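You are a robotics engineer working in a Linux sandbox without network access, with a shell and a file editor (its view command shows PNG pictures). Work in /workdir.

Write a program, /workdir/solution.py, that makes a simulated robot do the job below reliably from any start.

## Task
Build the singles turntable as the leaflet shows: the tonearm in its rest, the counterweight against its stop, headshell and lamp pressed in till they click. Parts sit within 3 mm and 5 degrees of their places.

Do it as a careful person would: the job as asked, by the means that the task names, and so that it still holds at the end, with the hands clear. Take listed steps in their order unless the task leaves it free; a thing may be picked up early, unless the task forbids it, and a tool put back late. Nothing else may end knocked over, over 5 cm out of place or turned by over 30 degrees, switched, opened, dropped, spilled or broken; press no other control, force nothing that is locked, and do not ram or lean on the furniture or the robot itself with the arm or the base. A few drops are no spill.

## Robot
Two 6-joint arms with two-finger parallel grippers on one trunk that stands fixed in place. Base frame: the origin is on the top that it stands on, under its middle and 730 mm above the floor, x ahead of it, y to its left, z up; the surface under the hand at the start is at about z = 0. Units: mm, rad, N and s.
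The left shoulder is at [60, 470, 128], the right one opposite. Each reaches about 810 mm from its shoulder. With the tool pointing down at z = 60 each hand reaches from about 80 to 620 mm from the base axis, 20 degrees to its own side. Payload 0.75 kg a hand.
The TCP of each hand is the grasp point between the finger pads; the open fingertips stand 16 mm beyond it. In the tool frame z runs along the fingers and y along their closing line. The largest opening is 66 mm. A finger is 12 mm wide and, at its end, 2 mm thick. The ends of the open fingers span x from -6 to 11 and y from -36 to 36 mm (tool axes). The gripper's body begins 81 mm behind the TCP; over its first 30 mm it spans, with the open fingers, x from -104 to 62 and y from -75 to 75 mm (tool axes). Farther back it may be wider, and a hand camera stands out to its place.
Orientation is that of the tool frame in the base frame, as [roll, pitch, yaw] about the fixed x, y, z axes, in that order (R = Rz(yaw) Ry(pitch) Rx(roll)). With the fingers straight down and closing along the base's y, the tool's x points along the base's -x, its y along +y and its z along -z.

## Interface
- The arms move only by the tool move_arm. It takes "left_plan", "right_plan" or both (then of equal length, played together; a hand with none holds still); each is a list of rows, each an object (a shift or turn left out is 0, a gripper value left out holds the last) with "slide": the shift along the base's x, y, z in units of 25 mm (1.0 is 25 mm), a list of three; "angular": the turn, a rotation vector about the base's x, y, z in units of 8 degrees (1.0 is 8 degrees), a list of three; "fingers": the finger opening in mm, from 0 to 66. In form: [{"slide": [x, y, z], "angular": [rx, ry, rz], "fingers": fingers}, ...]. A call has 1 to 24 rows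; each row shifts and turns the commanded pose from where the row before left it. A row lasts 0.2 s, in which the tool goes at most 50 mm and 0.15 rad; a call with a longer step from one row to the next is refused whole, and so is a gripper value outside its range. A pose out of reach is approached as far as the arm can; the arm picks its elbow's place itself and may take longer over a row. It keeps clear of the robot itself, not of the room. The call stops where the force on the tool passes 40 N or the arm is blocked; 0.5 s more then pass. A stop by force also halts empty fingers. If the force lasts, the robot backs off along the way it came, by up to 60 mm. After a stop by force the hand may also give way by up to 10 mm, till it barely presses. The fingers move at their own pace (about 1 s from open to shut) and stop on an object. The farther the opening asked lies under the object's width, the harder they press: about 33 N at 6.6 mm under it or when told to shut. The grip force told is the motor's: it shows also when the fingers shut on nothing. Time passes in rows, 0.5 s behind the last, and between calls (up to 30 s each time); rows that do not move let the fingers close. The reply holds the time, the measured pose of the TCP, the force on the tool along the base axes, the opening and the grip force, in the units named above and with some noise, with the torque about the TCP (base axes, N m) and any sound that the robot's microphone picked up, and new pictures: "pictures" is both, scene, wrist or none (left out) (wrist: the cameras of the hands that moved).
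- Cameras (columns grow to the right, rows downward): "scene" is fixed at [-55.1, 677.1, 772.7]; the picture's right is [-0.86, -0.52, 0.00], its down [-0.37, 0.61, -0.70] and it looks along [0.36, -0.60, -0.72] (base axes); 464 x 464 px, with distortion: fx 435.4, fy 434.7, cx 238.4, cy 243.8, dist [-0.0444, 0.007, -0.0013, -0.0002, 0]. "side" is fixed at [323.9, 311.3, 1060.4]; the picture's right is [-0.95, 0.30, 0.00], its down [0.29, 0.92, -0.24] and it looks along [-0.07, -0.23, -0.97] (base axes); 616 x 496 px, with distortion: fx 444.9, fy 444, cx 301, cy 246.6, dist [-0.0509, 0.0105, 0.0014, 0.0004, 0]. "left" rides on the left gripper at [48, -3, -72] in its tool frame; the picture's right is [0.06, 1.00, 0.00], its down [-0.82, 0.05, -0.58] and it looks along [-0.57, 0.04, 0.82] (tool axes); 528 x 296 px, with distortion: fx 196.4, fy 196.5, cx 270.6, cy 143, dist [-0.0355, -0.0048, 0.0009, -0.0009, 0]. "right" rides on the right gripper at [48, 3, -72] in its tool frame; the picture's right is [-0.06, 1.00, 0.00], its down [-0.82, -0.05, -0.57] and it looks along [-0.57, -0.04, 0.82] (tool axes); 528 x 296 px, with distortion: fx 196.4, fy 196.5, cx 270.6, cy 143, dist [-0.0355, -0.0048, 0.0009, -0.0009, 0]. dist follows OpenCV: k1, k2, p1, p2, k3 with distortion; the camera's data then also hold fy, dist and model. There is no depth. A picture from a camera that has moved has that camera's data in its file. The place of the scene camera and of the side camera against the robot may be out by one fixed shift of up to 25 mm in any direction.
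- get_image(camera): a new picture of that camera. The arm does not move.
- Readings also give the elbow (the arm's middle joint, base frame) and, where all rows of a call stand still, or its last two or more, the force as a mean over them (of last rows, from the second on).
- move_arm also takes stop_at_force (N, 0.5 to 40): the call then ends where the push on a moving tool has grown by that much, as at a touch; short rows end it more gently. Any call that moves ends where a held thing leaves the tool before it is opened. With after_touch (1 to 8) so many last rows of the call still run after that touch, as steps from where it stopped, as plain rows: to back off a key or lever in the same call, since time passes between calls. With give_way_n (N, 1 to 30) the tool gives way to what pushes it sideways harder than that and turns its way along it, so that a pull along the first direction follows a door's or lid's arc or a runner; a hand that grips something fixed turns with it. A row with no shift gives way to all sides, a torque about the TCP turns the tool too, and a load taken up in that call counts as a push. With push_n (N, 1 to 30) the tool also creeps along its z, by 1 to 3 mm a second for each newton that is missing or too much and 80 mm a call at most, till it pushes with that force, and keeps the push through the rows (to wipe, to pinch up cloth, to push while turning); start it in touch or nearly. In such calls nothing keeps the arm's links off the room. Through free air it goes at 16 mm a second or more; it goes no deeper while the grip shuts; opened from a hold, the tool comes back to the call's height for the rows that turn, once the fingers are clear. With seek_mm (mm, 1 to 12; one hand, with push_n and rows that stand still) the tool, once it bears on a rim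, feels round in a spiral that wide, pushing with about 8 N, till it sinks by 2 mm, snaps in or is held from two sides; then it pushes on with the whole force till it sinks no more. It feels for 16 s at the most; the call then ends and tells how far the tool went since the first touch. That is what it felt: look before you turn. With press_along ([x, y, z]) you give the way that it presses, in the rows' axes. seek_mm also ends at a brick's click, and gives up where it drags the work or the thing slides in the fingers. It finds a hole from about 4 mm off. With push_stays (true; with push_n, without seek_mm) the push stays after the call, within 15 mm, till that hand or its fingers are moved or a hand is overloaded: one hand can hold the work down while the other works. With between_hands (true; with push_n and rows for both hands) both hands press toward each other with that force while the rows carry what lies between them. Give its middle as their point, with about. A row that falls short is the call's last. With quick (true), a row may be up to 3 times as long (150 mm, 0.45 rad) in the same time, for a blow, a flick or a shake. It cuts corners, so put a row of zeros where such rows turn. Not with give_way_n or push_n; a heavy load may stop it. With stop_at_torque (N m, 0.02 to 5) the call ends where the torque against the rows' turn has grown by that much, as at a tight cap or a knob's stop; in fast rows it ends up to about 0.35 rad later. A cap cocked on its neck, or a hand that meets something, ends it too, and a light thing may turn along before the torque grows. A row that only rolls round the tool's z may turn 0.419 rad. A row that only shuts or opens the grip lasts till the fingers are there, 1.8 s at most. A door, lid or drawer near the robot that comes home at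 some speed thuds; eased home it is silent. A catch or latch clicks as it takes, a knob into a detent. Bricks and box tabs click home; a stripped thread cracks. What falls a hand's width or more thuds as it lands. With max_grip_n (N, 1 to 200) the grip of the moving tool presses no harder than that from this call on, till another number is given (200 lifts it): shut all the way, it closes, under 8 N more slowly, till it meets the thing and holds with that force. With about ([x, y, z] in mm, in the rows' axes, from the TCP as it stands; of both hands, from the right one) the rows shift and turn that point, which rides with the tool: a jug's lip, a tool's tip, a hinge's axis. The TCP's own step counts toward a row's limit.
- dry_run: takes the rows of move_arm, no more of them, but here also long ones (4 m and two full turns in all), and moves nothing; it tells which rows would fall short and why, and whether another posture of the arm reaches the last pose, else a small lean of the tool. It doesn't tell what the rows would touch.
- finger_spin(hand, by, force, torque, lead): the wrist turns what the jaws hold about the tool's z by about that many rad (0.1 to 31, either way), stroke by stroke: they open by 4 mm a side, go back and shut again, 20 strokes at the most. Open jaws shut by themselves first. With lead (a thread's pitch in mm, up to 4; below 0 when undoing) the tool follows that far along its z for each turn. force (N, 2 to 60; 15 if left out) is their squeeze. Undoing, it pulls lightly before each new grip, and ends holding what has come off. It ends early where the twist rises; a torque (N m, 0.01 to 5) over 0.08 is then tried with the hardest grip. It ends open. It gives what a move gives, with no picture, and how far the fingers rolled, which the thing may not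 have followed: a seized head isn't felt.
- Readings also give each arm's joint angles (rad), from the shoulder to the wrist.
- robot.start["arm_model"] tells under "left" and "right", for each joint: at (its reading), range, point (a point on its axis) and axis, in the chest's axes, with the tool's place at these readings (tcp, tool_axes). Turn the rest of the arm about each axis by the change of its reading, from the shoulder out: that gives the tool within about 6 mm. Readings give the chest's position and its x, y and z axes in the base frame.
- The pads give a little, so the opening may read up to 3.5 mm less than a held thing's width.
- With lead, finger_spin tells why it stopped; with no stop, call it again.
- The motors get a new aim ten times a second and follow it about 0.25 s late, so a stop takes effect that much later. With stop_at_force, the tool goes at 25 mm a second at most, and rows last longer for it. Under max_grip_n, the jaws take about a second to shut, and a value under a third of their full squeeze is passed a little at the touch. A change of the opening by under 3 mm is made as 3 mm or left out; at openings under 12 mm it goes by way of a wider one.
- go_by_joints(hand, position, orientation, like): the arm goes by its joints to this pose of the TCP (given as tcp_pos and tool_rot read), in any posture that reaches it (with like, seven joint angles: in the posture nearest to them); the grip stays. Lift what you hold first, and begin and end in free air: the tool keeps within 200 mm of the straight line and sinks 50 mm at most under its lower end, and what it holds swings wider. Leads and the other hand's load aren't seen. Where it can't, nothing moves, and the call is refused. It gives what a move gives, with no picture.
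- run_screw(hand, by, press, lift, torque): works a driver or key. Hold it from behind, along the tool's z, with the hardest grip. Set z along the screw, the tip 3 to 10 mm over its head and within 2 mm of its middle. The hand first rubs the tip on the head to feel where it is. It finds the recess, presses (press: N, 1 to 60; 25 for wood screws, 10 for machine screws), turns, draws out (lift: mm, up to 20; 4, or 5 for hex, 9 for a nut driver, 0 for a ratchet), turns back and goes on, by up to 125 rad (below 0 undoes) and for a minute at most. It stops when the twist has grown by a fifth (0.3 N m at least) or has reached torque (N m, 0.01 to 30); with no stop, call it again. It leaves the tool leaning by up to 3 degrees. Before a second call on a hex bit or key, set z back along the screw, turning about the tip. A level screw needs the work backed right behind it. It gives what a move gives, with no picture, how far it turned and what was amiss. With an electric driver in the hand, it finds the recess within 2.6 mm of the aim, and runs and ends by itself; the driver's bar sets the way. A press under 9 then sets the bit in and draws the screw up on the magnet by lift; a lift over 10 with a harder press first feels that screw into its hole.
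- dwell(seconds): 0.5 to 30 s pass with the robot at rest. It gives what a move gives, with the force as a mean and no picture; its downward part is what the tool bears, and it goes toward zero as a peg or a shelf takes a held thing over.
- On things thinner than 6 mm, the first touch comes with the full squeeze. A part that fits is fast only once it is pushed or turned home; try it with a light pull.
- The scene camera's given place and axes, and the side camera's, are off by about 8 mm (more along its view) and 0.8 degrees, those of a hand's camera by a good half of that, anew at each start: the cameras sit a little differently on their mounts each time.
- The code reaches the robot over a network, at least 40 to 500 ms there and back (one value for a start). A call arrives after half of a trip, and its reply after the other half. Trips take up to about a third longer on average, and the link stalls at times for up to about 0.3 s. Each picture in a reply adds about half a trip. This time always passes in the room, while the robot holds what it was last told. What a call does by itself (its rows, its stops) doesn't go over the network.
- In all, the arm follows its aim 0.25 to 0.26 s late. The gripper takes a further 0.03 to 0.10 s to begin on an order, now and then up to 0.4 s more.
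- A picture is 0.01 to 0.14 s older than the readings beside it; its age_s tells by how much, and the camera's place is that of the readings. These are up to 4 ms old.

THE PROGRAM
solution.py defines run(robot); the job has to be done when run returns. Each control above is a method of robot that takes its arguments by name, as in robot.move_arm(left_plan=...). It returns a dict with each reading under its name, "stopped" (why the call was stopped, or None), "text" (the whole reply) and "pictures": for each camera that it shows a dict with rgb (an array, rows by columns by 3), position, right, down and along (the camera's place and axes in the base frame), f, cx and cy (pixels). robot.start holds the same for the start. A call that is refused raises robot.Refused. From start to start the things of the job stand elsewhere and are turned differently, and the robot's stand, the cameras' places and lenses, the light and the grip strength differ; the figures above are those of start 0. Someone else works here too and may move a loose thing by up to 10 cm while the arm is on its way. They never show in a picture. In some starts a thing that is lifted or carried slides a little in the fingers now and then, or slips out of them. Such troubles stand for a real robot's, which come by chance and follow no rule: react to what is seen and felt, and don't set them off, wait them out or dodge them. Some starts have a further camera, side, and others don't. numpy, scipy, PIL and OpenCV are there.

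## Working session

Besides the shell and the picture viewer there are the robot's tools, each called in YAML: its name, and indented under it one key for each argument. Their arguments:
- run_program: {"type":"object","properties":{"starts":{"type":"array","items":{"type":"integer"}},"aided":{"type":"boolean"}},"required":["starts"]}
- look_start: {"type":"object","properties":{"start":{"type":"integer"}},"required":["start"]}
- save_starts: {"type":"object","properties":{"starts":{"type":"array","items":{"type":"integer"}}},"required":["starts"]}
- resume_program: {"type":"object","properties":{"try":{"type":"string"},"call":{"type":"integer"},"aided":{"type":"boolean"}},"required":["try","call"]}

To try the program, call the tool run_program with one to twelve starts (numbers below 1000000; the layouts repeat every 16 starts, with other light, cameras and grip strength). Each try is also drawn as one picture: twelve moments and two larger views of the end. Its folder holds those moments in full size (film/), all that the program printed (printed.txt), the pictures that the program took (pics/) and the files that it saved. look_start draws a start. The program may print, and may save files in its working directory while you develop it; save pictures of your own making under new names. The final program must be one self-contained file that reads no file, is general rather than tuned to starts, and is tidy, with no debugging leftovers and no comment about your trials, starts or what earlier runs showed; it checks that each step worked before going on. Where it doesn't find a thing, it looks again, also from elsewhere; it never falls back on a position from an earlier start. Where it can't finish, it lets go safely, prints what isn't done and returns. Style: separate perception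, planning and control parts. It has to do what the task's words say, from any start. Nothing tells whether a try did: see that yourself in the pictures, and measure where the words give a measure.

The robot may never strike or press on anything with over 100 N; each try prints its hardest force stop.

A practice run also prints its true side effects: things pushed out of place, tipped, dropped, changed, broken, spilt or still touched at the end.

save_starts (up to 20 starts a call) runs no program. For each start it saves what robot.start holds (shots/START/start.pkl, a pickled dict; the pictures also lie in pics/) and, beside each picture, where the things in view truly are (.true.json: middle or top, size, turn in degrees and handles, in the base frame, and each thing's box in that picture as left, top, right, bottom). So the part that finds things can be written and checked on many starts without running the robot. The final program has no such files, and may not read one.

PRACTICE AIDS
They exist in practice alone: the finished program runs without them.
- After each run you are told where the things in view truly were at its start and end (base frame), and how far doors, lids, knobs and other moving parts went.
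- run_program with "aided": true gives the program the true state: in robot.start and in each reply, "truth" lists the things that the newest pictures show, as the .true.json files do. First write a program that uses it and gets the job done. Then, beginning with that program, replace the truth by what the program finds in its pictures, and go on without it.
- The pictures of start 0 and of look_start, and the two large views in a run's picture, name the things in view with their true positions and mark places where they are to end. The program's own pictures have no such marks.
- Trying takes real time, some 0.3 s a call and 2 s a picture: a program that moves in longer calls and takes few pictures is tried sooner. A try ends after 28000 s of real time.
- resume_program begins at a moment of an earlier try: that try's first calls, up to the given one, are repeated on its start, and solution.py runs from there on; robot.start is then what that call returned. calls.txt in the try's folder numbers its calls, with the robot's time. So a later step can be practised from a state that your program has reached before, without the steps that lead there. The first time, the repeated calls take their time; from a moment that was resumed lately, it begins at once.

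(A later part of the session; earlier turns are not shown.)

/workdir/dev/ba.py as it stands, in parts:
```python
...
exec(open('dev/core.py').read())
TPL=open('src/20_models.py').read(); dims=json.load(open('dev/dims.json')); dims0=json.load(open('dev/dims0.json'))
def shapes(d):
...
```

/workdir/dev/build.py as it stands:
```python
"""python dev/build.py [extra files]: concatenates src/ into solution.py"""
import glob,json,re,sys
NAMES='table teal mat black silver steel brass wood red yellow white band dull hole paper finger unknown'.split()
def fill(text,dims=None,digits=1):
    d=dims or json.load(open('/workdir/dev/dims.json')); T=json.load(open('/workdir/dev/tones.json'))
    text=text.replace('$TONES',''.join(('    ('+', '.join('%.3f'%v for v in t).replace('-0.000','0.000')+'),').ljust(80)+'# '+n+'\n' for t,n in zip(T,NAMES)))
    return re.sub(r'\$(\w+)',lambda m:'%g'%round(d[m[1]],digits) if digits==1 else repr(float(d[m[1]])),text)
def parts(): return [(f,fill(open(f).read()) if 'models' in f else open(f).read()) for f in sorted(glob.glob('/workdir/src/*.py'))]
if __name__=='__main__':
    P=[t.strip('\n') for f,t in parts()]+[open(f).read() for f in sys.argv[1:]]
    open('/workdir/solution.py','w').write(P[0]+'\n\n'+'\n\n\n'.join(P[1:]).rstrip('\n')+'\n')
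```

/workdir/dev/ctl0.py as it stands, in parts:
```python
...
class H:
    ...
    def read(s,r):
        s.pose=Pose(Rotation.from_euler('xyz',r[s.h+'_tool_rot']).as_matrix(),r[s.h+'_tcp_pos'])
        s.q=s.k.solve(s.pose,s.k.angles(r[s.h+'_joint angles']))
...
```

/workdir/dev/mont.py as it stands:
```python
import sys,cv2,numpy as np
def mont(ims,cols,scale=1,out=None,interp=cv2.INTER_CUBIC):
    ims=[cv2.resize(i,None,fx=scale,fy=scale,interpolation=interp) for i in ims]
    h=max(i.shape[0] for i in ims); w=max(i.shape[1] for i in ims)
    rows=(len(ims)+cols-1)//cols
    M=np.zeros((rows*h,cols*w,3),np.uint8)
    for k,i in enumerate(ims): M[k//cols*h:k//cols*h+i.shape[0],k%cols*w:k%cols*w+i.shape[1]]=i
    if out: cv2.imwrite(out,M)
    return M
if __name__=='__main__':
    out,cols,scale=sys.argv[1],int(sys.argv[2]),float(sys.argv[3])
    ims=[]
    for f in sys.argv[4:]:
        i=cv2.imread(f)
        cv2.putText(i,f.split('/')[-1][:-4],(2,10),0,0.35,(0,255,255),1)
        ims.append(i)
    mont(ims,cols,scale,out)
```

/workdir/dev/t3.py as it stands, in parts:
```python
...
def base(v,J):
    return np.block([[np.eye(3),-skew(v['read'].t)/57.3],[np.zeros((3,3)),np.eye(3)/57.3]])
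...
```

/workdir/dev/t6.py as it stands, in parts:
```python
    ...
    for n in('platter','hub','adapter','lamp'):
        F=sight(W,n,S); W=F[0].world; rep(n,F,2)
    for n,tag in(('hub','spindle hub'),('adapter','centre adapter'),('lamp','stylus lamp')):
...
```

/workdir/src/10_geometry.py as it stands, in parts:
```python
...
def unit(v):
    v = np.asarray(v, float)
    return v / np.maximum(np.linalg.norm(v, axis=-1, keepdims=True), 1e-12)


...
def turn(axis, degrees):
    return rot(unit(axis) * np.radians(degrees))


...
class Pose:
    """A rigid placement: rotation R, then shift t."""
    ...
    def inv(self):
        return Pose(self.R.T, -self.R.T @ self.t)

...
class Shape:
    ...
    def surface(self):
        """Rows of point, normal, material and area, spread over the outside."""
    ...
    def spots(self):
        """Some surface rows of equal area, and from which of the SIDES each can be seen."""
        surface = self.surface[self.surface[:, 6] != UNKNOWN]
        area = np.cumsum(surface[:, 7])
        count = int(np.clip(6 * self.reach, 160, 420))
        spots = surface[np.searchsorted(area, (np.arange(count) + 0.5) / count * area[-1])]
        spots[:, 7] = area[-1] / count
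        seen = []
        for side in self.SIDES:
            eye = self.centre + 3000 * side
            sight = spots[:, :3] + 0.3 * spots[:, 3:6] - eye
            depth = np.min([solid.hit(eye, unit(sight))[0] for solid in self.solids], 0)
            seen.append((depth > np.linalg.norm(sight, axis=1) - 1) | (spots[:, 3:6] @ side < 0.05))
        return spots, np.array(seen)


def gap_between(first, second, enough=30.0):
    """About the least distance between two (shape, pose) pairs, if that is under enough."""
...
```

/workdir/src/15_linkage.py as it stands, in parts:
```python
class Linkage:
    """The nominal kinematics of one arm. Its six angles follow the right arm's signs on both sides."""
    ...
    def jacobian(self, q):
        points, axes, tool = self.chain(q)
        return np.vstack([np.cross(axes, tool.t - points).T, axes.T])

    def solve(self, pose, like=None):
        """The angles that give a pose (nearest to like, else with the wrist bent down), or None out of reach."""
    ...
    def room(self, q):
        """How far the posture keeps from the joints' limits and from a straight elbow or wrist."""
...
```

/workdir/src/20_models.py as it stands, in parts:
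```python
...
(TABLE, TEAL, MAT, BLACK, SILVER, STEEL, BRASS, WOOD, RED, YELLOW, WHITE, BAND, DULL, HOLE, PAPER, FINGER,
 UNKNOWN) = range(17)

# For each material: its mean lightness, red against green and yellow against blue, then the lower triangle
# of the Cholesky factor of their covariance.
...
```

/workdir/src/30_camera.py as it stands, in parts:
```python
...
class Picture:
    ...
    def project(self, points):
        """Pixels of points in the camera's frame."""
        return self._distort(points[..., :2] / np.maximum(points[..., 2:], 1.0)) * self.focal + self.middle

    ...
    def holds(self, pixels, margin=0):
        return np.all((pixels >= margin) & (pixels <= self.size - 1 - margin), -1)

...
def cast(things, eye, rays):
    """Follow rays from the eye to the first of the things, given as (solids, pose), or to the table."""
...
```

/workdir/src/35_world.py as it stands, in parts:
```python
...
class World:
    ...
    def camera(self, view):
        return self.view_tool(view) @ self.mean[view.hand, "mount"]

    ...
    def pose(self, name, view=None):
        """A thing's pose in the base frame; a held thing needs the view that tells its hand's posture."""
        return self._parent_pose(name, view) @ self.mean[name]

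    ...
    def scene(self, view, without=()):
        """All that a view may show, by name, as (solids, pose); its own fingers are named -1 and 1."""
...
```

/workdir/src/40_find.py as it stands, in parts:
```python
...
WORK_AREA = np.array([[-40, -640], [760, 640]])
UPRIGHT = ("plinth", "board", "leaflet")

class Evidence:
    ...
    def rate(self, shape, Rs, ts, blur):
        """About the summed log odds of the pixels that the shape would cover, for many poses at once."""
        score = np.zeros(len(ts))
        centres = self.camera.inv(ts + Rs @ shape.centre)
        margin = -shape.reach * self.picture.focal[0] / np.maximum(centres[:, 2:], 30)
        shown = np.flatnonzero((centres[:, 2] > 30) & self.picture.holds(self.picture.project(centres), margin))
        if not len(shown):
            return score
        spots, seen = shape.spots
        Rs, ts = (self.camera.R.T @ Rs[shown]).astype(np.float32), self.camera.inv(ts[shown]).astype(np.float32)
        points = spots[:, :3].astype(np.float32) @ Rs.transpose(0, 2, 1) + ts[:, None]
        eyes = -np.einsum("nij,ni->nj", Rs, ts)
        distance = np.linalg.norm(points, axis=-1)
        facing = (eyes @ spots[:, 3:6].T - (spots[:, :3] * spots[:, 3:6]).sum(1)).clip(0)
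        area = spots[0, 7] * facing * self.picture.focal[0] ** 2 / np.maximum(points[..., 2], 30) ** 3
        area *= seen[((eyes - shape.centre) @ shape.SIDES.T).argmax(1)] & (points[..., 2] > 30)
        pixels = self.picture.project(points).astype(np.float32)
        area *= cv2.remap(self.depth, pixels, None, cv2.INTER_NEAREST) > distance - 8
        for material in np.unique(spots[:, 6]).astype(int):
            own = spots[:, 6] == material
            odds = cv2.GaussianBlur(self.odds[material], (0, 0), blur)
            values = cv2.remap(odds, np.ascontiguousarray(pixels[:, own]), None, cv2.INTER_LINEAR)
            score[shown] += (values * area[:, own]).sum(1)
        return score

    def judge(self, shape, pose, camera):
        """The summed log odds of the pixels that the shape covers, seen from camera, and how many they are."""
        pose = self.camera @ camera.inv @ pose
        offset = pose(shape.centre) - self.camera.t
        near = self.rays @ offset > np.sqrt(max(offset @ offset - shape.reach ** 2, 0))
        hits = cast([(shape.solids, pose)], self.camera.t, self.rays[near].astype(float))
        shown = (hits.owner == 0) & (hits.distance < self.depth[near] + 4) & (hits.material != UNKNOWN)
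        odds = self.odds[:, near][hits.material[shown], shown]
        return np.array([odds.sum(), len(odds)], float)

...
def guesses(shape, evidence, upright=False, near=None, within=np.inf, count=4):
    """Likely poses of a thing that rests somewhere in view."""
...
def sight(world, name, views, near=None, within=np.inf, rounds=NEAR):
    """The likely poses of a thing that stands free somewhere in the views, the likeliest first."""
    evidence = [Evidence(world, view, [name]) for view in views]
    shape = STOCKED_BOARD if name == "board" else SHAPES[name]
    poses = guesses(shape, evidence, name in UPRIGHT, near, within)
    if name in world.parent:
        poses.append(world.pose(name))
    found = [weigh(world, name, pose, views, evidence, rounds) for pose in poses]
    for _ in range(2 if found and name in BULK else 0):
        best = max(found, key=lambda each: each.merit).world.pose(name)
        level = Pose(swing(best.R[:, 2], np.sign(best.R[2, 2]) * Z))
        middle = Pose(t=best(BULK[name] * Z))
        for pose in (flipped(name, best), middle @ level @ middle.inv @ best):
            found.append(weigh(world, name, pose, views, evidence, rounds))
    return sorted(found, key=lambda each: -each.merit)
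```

```bash
cd /workdir && python - <<'EOF'
s=open('src/10_geometry.py').read()
s=s.replace("surface = self.surface[self.surface[:, 6] != UNKNOWN]","surface = self.surface[~np.isin(self.surface[:, 6], NONDESCRIPT)]"); open('src/10_geometry.py','w').write(s)
s=open('src/40_find.py').read()
s=s.replace("(hits.material != UNKNOWN)\n","~np.isin(hits.material, NONDESCRIPT)\n"); open('src/40_find.py','w').write(s)
s=open('src/20_models.py').read()
s=s.replace("range(17)\n","range(17)\nNONDESCRIPT = (DULL, UNKNOWN)\n"); open('src/20_models.py','w').write(s)
EOF
export OMP_NUM_THREADS=1 OPENBLAS_NUM_THREADS=1; python dev/t7.py 3 & python dev/t7.py 7; wait
```

```text
0 [-345, -412, -584, -633, -3206, -4438, 0, 0] [[-2172, 2690], [-2861, 4737]]
45 [-352, -409, -479, -444, -593, 1441, 0, 0] [[137, 2696], [2533, 4866]]
[(array([262., 423.,  66.]), 172), (array([249., 415.,  50.]), 176), (array([263., 452.,  83.]), 104), (array([ 443., -570.,   89.]), 91)] [240. 385.   0.]
[(array([295.,  28.,   0.]), -32), (array([296.,  34.,   0.]), 25), (array([285.,  77.,   0.]), -111), (array([248.,  83.,   0.]), 102)] [240. 385.   0.] 81.0
Support(share=0.0, count=0.0) 0.0 0.0 -40.0
0 [-96, -266, -344, -392, -3107, -2771, 0, 0] [[-1987, 3042], [-1673, 3168]]
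45 [-129, -244, -269, -307, 22, -53, 0, 0] [[1153, 3026], [1749, 3134]]
[(array([237., 357.,  68.]), 174), (array([196., 393.,  41.]), 166), (array([267., 354.,  86.]), 132), (array([225., 414.,  47.]), 164)] [247. 395.   0.]
[(array([244., 393.,   0.]), 122), (array([368., 159.,   0.]), 137), (array([328., 159.,   0.]), -64), (array([341., 156.,   0.]), 71)] [247. 395.   0.] -104.0
Support(share=np.float64(0.7709708314614515), count=np.float64(380.6899999999999)) 3263.8646659851074 7470.0 270.73429805033595
```

```bash
cd /workdir && python - <<'EOF'
s=open('src/40_find.py').read()
s=s.replace("""        shown = np.flatnonzero((centres[:, 2] > 30) & self.picture.holds(self.picture.project(centres), margin))
""","""        shown = np.flatnonzero((centres[:, 2] > 30) & (np.linalg.norm(centres, axis=1) < SIGHT + shape.reach)
                               & self.picture.holds(self.picture.project(centres), margin))
""")
s=s.replace("""UPRIGHT = (""","""SIGHT = 420
UPRIGHT = (""",1)
s=s.replace("""            odds = cv2.GaussianBlur(self.odds[material], (0, 0), blur)
""","""            odds = cv2.dilate(self.odds[material], np.ones((3, 3))) if blur > 1.2 else self.odds[material]
            odds = cv2.GaussianBlur(odds, (0, 0), blur)
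""")
open('src/40_find.py','w').write(s)
EOF
export OMP_NUM_THREADS=1 OPENBLAS_NUM_THREADS=1; python dev/t7.py 3 2 4 9 > /tmp/a.txt & python dev/t7.py 7 10 14 15 > /tmp/b.txt; wait; cat /tmp/a.txt /tmp/b.txt | grep -v "^0 " | sed 's/array//g; s/np.float64//g'
```

```text
45 [0, 0, 0, 0, 2307, 2618, 0, 0] [[1143, 3027], [1771, 3131]]
[(([245., 388., -24.]), 8), (([248., 393., -14.]), 14), (([248., 392., -12.]), 5), (([244., 427.,  95.]), 96)] [247. 395.   0.]
[(([245., 397.,  -0.]), 33), (([243., 393.,   0.]), 122), (([246., 393.,   0.]), -151), (([249., 394.,   0.]), -60)] [247. 395.   0.] -104.0
Support(share=(0.7695935277703088), count=(383.69)) 3253.980682373047 7466.0 271.22840980522477
45 [0, 0, 0, 0, 1255, 2821, 1456, 0] [[499, 1338], [997, 2771]]
[(([136., 264., -23.]), 9), (([148., 268.,  -4.]), 4), (([135., 267.,  44.]), 175), (([124., 281.,  80.]), 176)] [155. 270.   0.]
[(([150., 269.,   0.]), -140), (([149., 271.,  -0.]), 130), (([148., 271.,   0.]), 42), (([154., 270.,  -0.]), -47)] [155. 270.   0.] -92.0
Support(share=(0.7918012006585693), count=(471.59)) 3663.5147018432617 7823.0 331.3101162923051
45 [0, 0, 0, 0, 1211, 3813, 0, 0] [[487, 2388], [2113, 4572]]
[(([338., 325., -12.]), 5), (([334., 328.,  -7.]), 8), (([328., 370.,  99.]), 143), (([334., 395.,  83.]), 125)] [334. 333.   0.]
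[(([338., 329.,   0.]), -62), (([333., 327.,   0.]), 119), (([336., 326.,   0.]), -152), (([336., 328.,   0.]), 28)] [334. 333.   0.] -16.0
Support(share=(0.7788228877168764), count=(550.05)) 4287.345522880554 8620.0 378.1447754517306
45 [0, 0, 0, 0, 490, 96, 249, 0] [[-704, 1919], [-1445, 3715]]
[(([224., 298., -25.]), 12), (([219., 297., -28.]), 10), (([259., 309.,  93.]), 81), (([216., 307.,  68.]), 156)] [238. 302.   0.]
[(([230., 307.,   0.]), 12), (([230., 303.,  -0.]), -80), (([230., 302.,   0.]), -170), (([227., 304.,   0.]), 102)] [238. 302.   0.] 58.0
Support(share=(0.804947345197597), count=(588.5899999999999)) 2987.8992767333984 9380.0 357.15638729582804
45 [0, 0, 0, 0, 1471, 4410, 0, 0] [[98, 2696], [2359, 4878]]
[(([238., 385., -25.]), 10), (([240., 388., -24.]), 10), (([238., 385.,  -9.]), 1), (([234., 385., -19.]), 18)] [240. 385.   0.]
[(([238., 388.,   0.]), 123), (([242., 391.,   0.]), 35), (([242., 386.,   0.]), -148), (([244., 388.,   0.]), -55)] [240. 385.   0.] 81.0
Support(share=(0.7488349424411632), count=(481.55999999999995)) 3515.9273986816406 8948.0 306.7002790444515
45 [0, 0, 0, 0, 1361, 2832, 0, 0] [[-416, 2669], [-211, 4073]]
[(([341., 374.,  -7.]), 6), (([339., 369.,  -8.]), 8), (([336., 365., -19.]), 14), (([348., 368., -29.]), 11)] [330. 376.   0.]
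[(([336., 374.,  -0.]), 51), (([337., 371.,   0.]), 141), (([339., 374.,   0.]), -39), (([338., 369.,   0.]), -129)] [330. 376.   0.] 8.0
Support(share=(0.7415810401148957), count=(462.87)) 4181.578930258751 8034.0 323.02091112505667
45 [0, 0, 0, 0, 2272, 4246, 0, 0] [[1290, 3034], [2290, 4454]]
[(([338., 393., -18.]), 13), (([287., 432., 128.]), 131), (([330., 424.,  83.]), 145), (([336., 397.,  65.]), 174)] [339. 394.   0.]
[(([338., 396.,   0.]), 87), (([341., 393.,   0.]), 175), (([340., 398.,   0.]), -3), (([343., 395.,   0.]), -93)] [339. 394.   0.] -47.0
Support(share=(0.6857323731621904), count=(488.07999999999987)) 2774.9938201904297 8763.0 248.96925751243205
45 [0, 0, 0, 0, 1223, 1686, 477, 0] [[534, 1842], [389, 3668]]
[(([292., 294., 127.]), 92), (([311., 282.,  34.]), 155), (([294., 297., 109.]), 134), (([300., 287.,  47.]), 171)] [283. 293.   0.]
[(([290., 291.,   0.]), -151), (([284., 292.,   0.]), 117), (([289., 293.,   0.]), -62), (([304., -50.,   0.]), 72)] [283. 293.   0.] 164.0
Support(share=(0.77466485221813), count=(561.09)) 1744.3175659179688 9012.0 276.95451074255374
```

```bash
cd /workdir && python - <<'EOF'
s=open('src/40_find.py').read()
s=s.replace("""    poses = guesses(shape, evidence, name in UPRIGHT, near, within)
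""","""    poses = guesses(shape, evidence, name in UPRIGHT, near, within)
    if name == "platter":
        poses = poses[:2] + guesses(shape, evidence, True, near, within, count=2)
""")
open('src/40_find.py','w').write(s)
s=open('dev/t6.py').read().replace("F=sight(W,n,S); W","F=sight(W,n,S,rounds=FAR[1:] if n=='platter' else NEAR); W"); open('dev/t6.py','w').write(s)
EOF
export OMP_NUM_THREADS=1 OPENBLAS_NUM_THREADS=1; python dev/t6.py 3 2 4 9 > /tmp/a.txt & python dev/t6.py 7 10 14 15 > /tmp/b.txt; wait; cat /tmp/a.txt /tmp/b.txt | cut -c1-110
```

```text
3   9s plinth  [2.7 a0 m10942 s0.76 o2.9] [17.4 a-35 m6844 s0.39 o2.0]
3  16s board   [3.9 a0 m5071 s0.76 o2.6] [4.0 a-180 m4946 s0.62 o2.6]
3  23s leaflet [0.9 a0 m1550 s0.76 o0.7]
3  30s platter [1.9 a46 m271 s0.77 o0.4] [2.5 a136 m271 s0.77 o0.4]
3  35s hub     [2.1 a1 m225 s0.74 o2.0] [7.0 a180 m194 s0.77 o2.0]
3  40s adapter [2.5 a1 m112 s0.70 o2.0] [32.0 a107 m-13 s0.23 o0.9]
3  46s lamp    [5.1 a9 m67 s0.67 o1.0] [3.9 a14 m9 s0.61 o0.3]
3  48s hub     [1.5 a1 m482 s0.78 o2.5] [5.9 a180 m457 s0.78 o2.6] [2.1 a30 m345 s0.49 o2.0]
3  50s adapter [2.4 a2 m261 s0.74 o2.8]
3  52s lamp    [2.6 a3 m87 s0.73 o1.4] [9.1 a41 m44 s0.52 o1.0] [10.5 a1 m-5 s0.44 o-0.2]
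2   9s plinth  [3.4 a0 m11994 s0.75 o2.9] [16.4 a34 m8351 s0.43 o2.1]
2  15s board   [2.0 a1 m4176 s0.73 o2.5] [1.7 a-179 m4082 s0.59 o2.4]
2  23s leaflet [594.3 a3 m2721 s0.79 o0.9]
2  29s platter [4.9 a136 m332 s0.79 o0.5] [4.5 a-134 m331 s0.79 o0.5]
2  34s hub     [3.2 a1 m280 s0.76 o2.2] [6.7 a179 m254 s0.76 o2.2]
2  39s adapter [3.0 a-9 m109 s0.65 o2.3]
2  44s lamp    [3.1 a-0 m62 s0.72 o0.8] [2.2 a13 m27 s0.66 o0.6]
2  46s hub     [3.1 a0 m631 s0.78 o2.6] [6.6 a180 m607 s0.78 o2.6] [3.1 a18 m563 s0.60 o2.4]
2  48s adapter [2.2 a-5 m245 s0.61 o2.6]
2  50s lamp    [2.7 a1 m120 s0.75 o1.7] [7.6 a23 m89 s0.61 o1.3] [2.9 a14 m38 s0.52 o0.7]
4   9s plinth  [5.2 a-0 m10701 s0.73 o2.9] [31.7 a-16 m6730 s0.30 o2.1]
4  15s board   [5.8 a-0 m4057 s0.66 o2.2] [6.2 a180 m3983 s0.54 o2.2]
4  23s leaflet [7.1 a-0 m2714 s0.75 o1.0] [24.5 a11 m1871 s0.34 o0.8]
4  29s platter [4.6 a45 m379 s0.78 o0.5] [4.7 a-135 m378 s0.78 o0.5]
4  34s hub     [5.9 a0 m298 s0.74 o1.9] [8.1 a179 m266 s0.73 o1.9]
4  39s adapter [6.0 a-1 m83 s0.63 o1.6]
4  45s lamp    [5.4 a-8 m86 s0.72 o0.8] [6.7 a3 m36 s0.60 o-0.0]
4  47s hub     [5.7 a0 m708 s0.78 o2.4] [8.2 a180 m677 s0.78 o2.4] [8.1 a37 m561 s0.49 o2.0]
4  49s adapter [5.6 a-3 m227 s0.75 o2.3]
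4  51s lamp    [5.4 a4 m119 s0.78 o1.7] [10.0 a-0 m18 s0.51 o0.1] [10.1 a77 m-18 s0.46 o0.7]
9   9s plinth  [6.5 a0 m11902 s0.73 o2.9] [24.4 a-37 m7841 s0.41 o2.1]
9  16s board   [3.3 a1 m4750 s0.70 o2.5] [3.1 a181 m4654 s0.56 o2.5]
9  23s leaflet [10.4 a0 m3382 s0.74 o1.1]
9  30s platter [8.1 a-224 m359 s0.80 o0.3] [8.4 a-134 m357 s0.81 o0.3]
9  35s hub     [2.4 a0 m287 s0.68 o2.6] [6.8 a178 m265 s0.71 o2.6]
9  40s adapter [3.5 a-2 m134 s0.68 o1.9]
9  45s lamp    [543.2 a87 m-8 s0.16 o0.1] [543.4 a54 m-11 s0.15 o0.0]
9  47s hub     [2.5 a0 m714 s0.78 o2.8] [6.7 a179 m685 s0.78 o2.8] [2.7 a26 m631 s0.58 o2.6]
9  49s adapter [3.4 a-1 m231 s0.70 o2.4]
9  50s lamp    [542.6 a87 m0 s0.00 o0.0] [542.9 a-87 m-40 s0.00 o0.0]
7  10s plinth  [3.5 a0 m12160 s0.74 o2.8] [18.9 a-30 m7935 s0.40 o2.0]
7  17s board   [4.0 a0 m4941 s0.67 o2.5] [13.4 a90 m4047 s0.33 o2.1]
7  25s leaflet [2.9 a-0 m3122 s0.75 o0.8] [44.0 a-19 m1974 s0.27 o0.6]
7  31s platter [3.7 a-135 m308 s0.75 o0.4] [3.1 a-45 m307 s0.75 o0.4]
7  36s hub     [2.5 a3 m126 s0.71 o1.4] [5.9 a179 m103 s0.72 o1.4]
7  42s adapter [4.4 a-2 m88 s0.61 o1.6] [12.5 a62 m20 s0.33 o0.9]
7  47s lamp    [518.3 a-110 m-49 s0.15 o0.2] [521.8 a29 m-49 s0.14 o0.4]
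7  49s hub     [3.0 a0 m737 s0.79 o2.6] [5.9 a179 m716 s0.77 o2.6] [1.5 a35 m607 s0.48 o2.4]
7  50s adapter [4.8 a-3 m248 s0.68 o2.4]
7  51s lamp    [519.2 a-108 m-40 s0.00 o0.0] [522.8 a28 m-40 s0.00 o0.0]
10   9s plinth  [5.2 a-0 m9806 s0.74 o2.8] [18.6 a-37 m6051 s0.41 o1.9]
10  16s board   [5.1 a0 m4302 s0.68 o2.4] [4.9 a180 m4220 s0.59 o2.4]
10  23s leaflet [6.2 a-0 m3218 s0.73 o0.9] [33.4 a-10 m2360 s0.35 o0.7]
10  29s platter [7.1 a-46 m324 s0.74 o0.5] [7.5 a44 m323 s0.74 o0.5]
10  34s hub     [5.9 a-1 m239 s0.73 o1.7] [10.7 a124 m219 s0.76 o1.7]
10  39s adapter [4.4 a2 m105 s0.69 o2.3] [14.9 a124 m55 s0.35 o1.7]
10  44s lamp    [4.6 a-7 m59 s0.71 o0.8] [7.5 a7 m22 s0.62 o-0.1]
10  46s hub     [6.1 a1 m537 s0.72 o2.4] [10.5 a122 m524 s0.73 o2.4] [8.0 a-3 m482 s0.56 o2.2]
10  48s adapter [4.2 a2 m189 s0.69 o2.3] [5.5 a170 m181 s0.52 o2.5]
10  50s lamp    [4.5 a2 m105 s0.71 o1.6] [6.8 a-18 m44 s0.70 o1.5] [10.8 a-1 m13 s0.48 o0.1]
14   9s plinth  [2.6 a0 m10185 s0.62 o2.7] [14.9 a-2 m8932 s0.47 o2.3]
14  16s board   [3.9 a0 m4544 s0.55 o2.3] [4.2 a-180 m4431 s0.43 o2.3]
14  23s leaflet [2.6 a-0 m1452 s0.75 o0.7]
14  29s platter [0.9 a44 m250 s0.70 o0.3] [0.9 a134 m250 s0.69 o0.3]
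14  34s hub     [3.5 a-0 m148 s0.66 o1.5] [3.0 a1 m142 s0.62 o1.5]
14  39s adapter [7.7 a4 m54 s0.41 o1.7] [8.4 a165 m47 s0.38 o1.7]
14  45s lamp    [3.1 a4 m72 s0.59 o1.0] [3.5 a14 m39 s0.56 o0.8]
14  47s hub     [2.5 a-1 m312 s0.67 o1.9] [3.1 a2 m304 s0.64 o1.9] [6.4 a16 m195 s0.38 o1.7]
14  49s adapter [2.8 a3 m232 s0.58 o2.4] [2.6 a171 m230 s0.48 o2.6]
14  51s lamp    [2.5 a2 m99 s0.67 o1.5] [13.0 a1 m8 s0.44 o0.1] [4.3 a36 m3 s0.47 o0.9]
15   9s plinth  [277.6 a0 m11680 s0.74 o2.9] [261.3 a-37 m7682 s0.43 o2.0]
15  15s board   [3.7 a-0 m4360 s0.66 o2.4] [3.6 a-180 m4253 s0.53 o2.3]
15  22s leaflet [575.7 a8 m3608 s0.72 o1.0] [597.7 a2 m2713 s0.32 o0.8]
15  29s platter [4.4 a-405 m277 s0.77 o0.2] [3.4 a-135 m277 s0.77 o0.2]
15  35s hub     [2.6 a-0 m316 s0.77 o2.1] [7.9 a75 m293 s0.74 o2.0]
15  40s adapter [4.4 a-2 m91 s0.66 o2.0] [13.6 a61 m36 s0.37 o1.3]
15  45s lamp    [5.6 a-3 m39 s0.62 o0.7] [12.6 a6 m15 s0.54 o-0.0]
15  47s hub     [3.1 a0 m514 s0.77 o2.3] [8.4 a71 m492 s0.72 o2.2] [4.6 a-18 m302 s0.39 o1.6]
15  49s adapter [4.3 a-3 m234 s0.67 o2.5]
15  51s lamp    [3.7 a0 m77 s0.65 o1.3] [4.1 a-18 m38 s0.62 o1.2] [4.2 a14 m17 s0.46 o0.5]
```

```bash
cd /workdir && cat > /tmp/k.py <<'EOF'
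exec(open('dev/core.py').read())
st=pickle.load(open('shots/0/start.pkl','rb'))
K={h:Linkage(st['arm_model'][h],Pose(np.array(st['chest axes']).T,st['chest position'])) for h in HANDS}
for h in HANDS: print(K[h].limits.T,K[h].lengths,K[h].crank,K[h].signs,K[h].base.t)
print(st.keys()); print(st['text'][:1500])
import timeit
P=Pose(turn(Y,180),(300,-200,100)); k=K['right']; q=k.solve(P); print(q)
print(timeit.timeit(lambda:k.solve(P),number=1000),timeit.timeit(lambda:k.room(q),number=1000))
for n,s in list(SHAPES.items())+[('f',FINGERS[0]),('g',GRIPPER)]: print(n,len(s.points),end='; ')
print(timeit.timeit(lambda:gap_between((FINGERS[0],Pose(turn(Y,180),(0,0,80))),(PLINTH,Pose())),number=100)*10,'ms')
EOF
python /tmp/k.py; ls runs/006_start1 runs/008_start3 | head -30; head -5 runs/008_start3/calls.txt
```

```text
[[-3.05 -1.82  0.03 -3.05 -1.83 -3.05]
 [ 3.05  1.22  3.11  3.05  2.2   3.05]] [np.float64(305.89851258219613), np.float64(299.95169611122384), np.float64(199.71935309328438)] 0.19577320061625514 [-1.  1.  1. -1.  1. -1.] [ 59.9 470.1 127.9]
[[-3.05 -1.82  0.03 -3.05 -1.83 -3.05]
 [ 3.05  1.22  3.11  3.05  2.2   3.05]] [np.float64(305.84219787334774), np.float64(299.9971999869332), np.float64(199.81113582580923)] 0.1959422024906253 [1. 1. 1. 1. 1. 1.] [  59.9 -469.9  127.9]
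dict_keys(['stopped', 'text', 'time_s', 'left_tcp_pos', 'left_tool_rot', 'left_ft_force', 'left_ft_torque', 'left_finger_gap', 'left_grasp_force', 'left_joint angles', 'left_elbow', 'right_tcp_pos', 'right_tool_rot', 'right_ft_force', 'right_ft_torque', 'right_finger_gap', 'right_grasp_force', 'right_joint angles', 'right_elbow', 'chest position', 'chest axes', 'pictures', 'arm_model'])
time_s: 0.0
left_tcp_pos: [348.8, 65.3, 230.0]
left_tool_rot: [3.131, -0.009, 3.14]
left_ft_force: [-0.3, -0.7, 0.2]
left_ft_torque: [0.0, 0.0, 0.02]
left_finger_gap: 66.1
left_grasp_force: 0.1
left_joint angles: [0.951, 0.565, 0.0, 0.735, 0.002, 1.857, 0.949]
left_elbow: [182.9, 298.1, 349.0]
right_tcp_pos: [406.1, -277.9, 232.4]
right_tool_rot: [-3.136, -0.009, -3.14]
right_ft_force: [-0.3, 0.3, 1.6]
right_ft_torque: [0.01, 0.04, 0.01]
right_finger_gap: 66.1
right_grasp_force: 0.1
right_joint angles: [0.506, 0.131, 0.0, 1.391, 0.0, 1.63, 0.504]
right_elbow: [145.9, -422.0, 417.9]
chest position: [-0.1, 0.1, 127.9]
chest axes: [[1.0, 0.0, 0.0], [0.0, 1.0, 0.0], [0.0, 0.0, 1.0]]
[ 0.84  0.09  1.9  -0.    1.15  0.84]
0.033459074000347755 0.05424703900007444
plinth 1874; board 1312; leaflet 1592; hub 300; platter 1091; adapter 270; tonearm 419; weight 219; headshell 340; lamp 251; f 351; g 711; 0.3323029400053201 ms
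runs/006_start1:
calls.txt
film
film.png
log.pkl
pics
printed.txt
solution.py

runs/008_start3:
calls.txt
film
film.png
log.pkl
pics
printed.txt
solution.py
1 3.2 s move_arm
2 6.8 s move_arm
3 8.8 s move_arm
4 10.6 s move_arm
5 11.9 s move_arm
```

```bash
cd /workdir && cat > dev/v8.py <<'EOF'
exec(open('dev/core.py').read())
ims=[]
for f in sorted(glob.glob('dev/gt/006*.pkl'))[:3]:
    W,_=pickle.load(open(f,'rb'))
    c=[]
    for v in W.views:
        p=W.camera(v).inv(W.pose('weight').t); u=v.picture.project(p)
        if p[2]>0 and v.picture.holds(u,35) and cast(list(W.scene(v).values()),W.camera(v).t,unit(W.pose('weight').t-W.camera(v).t)[None]).material[0] in (BRASS,HOLE): c.append((np.linalg.norm(p),u,v))
    for d,u,v in sorted(c,key=lambda a:a[0])[:3]:
        x,y=np.clip(u-(55,45),0,(528-110,296-90)).astype(int); ims.append(cv2.resize(v.picture.rgb[y:y+90,x:x+110,::-1].astype(np.uint8),None,fx=3,fy=3,interpolation=cv2.INTER_CUBIC))
mont(ims[:6],3,1,'pics/m.png')
EOF
ls dev/gt; python dev/v8.py
```

```text
005_start1.pkl
008_start10.pkl
008_start14.pkl
008_start15.pkl
008_start2.pkl
008_start3.pkl
008_start4.pkl
008_start7.pkl
008_start9.pklTraceback (most recent call last):
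  File "/workdir/dev/v8.py", line 11, in <module>
    mont(ims[:6],3,1,'pics/m.png')
    ~~~~^^^^^^^^^^^^^^^^^^^^^^^^^^
  File "/workdir/dev/mont.py", line 4, in mont
    h=max(i.shape[0] for i in ims); w=max(i.shape[1] for i in ims)
ValueError: max() iterable argument is empty
```

View /workdir/pics/m.png

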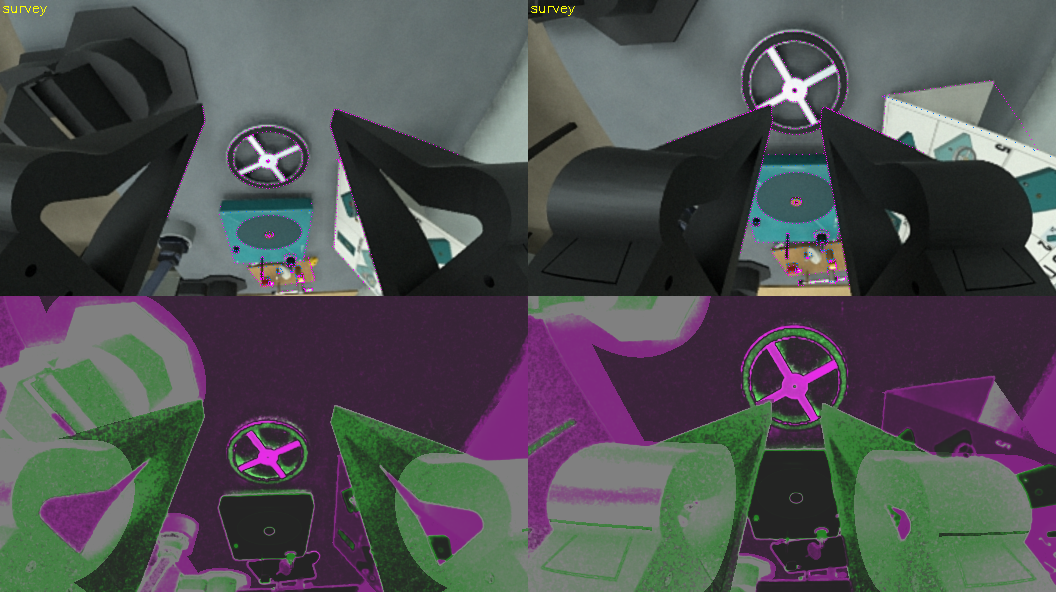

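```bash
cd /workdir && cat dev/e_joint2.py | head -50; cat > /tmp/k.py <<'EOF'
exec(open('dev/core.py').read())
st=pickle.load(open('shots/4/start.pkl','rb'))
K={h:Linkage(st['arm_model'][h],Pose(np.array(st['chest axes']).T,st['chest position'])) for h in HANDS}
for s in (2,3,4,7,9,10):
  L=pickle.load(open(f'runs/008_start{s}/log.pkl','rb')); A=[];T=[]
  for tag,r in L:
    if 'ctl' in r and not r['stopped']:
        h,q0,s0,q1,sl,q,_=r['ctl']; J=K[h].jacobian(q); J[:3]/=1000
        T.append(J.T@np.r_[r[h+'_ft_force'],r[h+'_ft_torque']]); A.append(q1+sl-q)
  A=np.array(A);T=np.array(T)
  k=(A*T).sum(0)/(T*T).sum(0); print(s,len(A),'compliance mrad/Nm',k*1000,'resid',(A-T*k).std(0)*1000,'tau',np.abs(T).mean(0))
EOF
python /tmp/k.py
```

```text
def run(robot):
    log=[]; R=H(robot,'right',log); L=H(robot,'left',log); L.go(Pose(aim(0,0),(280,420,230))); out=[]
    for pi,pose in enumerate((Pose(aim(50,0),(330,-200,190)),Pose(aim(60,20),(300,60,190)))):
        R.go(pose.moved([0,0,30])); R.go(pose)
        qc=R.q+R.slack
        for j,(amp,stp) in enumerate(((15,2.5),(48,4),(30,3),(20,2.5),(20,2.5),(15,3))):
            n=int(amp/stp)
            for d in [1]*n+[-1]*(2*n)+[0]*2+[1]*n:
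                q2=qc.copy(); q2[j]+=d*stp/1000; s=R.k.pose(qc).step_to(R.k.pose(q2)); qc=q2
                z=R.k.pose(qc).R[:,2]*0.7/8
                r=robot.move_arm(right_plan=[{'slide':list(s[:3]/25),'angular':list(np.degrees(s[3:])/8)}]+[{'angular':list(z*k)} for k in(1,-1,1,-1)])
                R.read(r); out.append((pi,j,d*stp,qc,R.q,R.k.angles(r['right_joint angles']),r['right_ft_force'],r['time_s']))
        R.slack=qc-R.q
    pickle.dump(out,open('log.pkl','wb'))
2 62 compliance mrad/Nm [ -7.98  -6.61  -5.23 -13.72   3.21 102.31] resid [ 7.7  14.95 10.22  8.26  9.67  6.46] tau [0.23 0.73 1.52 0.12 0.92 0.03]
3 62 compliance mrad/Nm [-2.03 -4.74 -4.43 -3.2   1.99 18.54] resid [ 9.86 17.03 18.52 10.08 14.15  8.86] tau [0.35 1.1  2.19 0.19 1.28 0.02]
4 62 compliance mrad/Nm [-13.77  -8.93  -4.44  -6.34   3.09  72.07] resid [ 9.11 13.17 10.58  8.99 10.98  8.86] tau [0.21 0.85 1.79 0.18 0.79 0.02]
7 62 compliance mrad/Nm [ -8.42  -6.54  -4.46 -13.86   2.28  36.23] resid [ 8.65 12.49  9.51  8.43 10.91  8.61] tau [0.21 0.7  1.81 0.18 0.8  0.02]
9 62 compliance mrad/Nm [ -7.83  -9.74  -4.04 -11.41   2.6   38.23] resid [10.21 13.59 11.59  9.5  11.74  9.55] tau [0.25 0.77 1.73 0.19 0.78 0.02]
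10 62 compliance mrad/Nm [ -7.    -8.86  -5.26 -11.25   5.05  -4.15] resid [ 9.5  13.61  8.95  8.42 10.92  8.04] tau [0.26 0.7  1.75 0.17 0.81 0.02]
```

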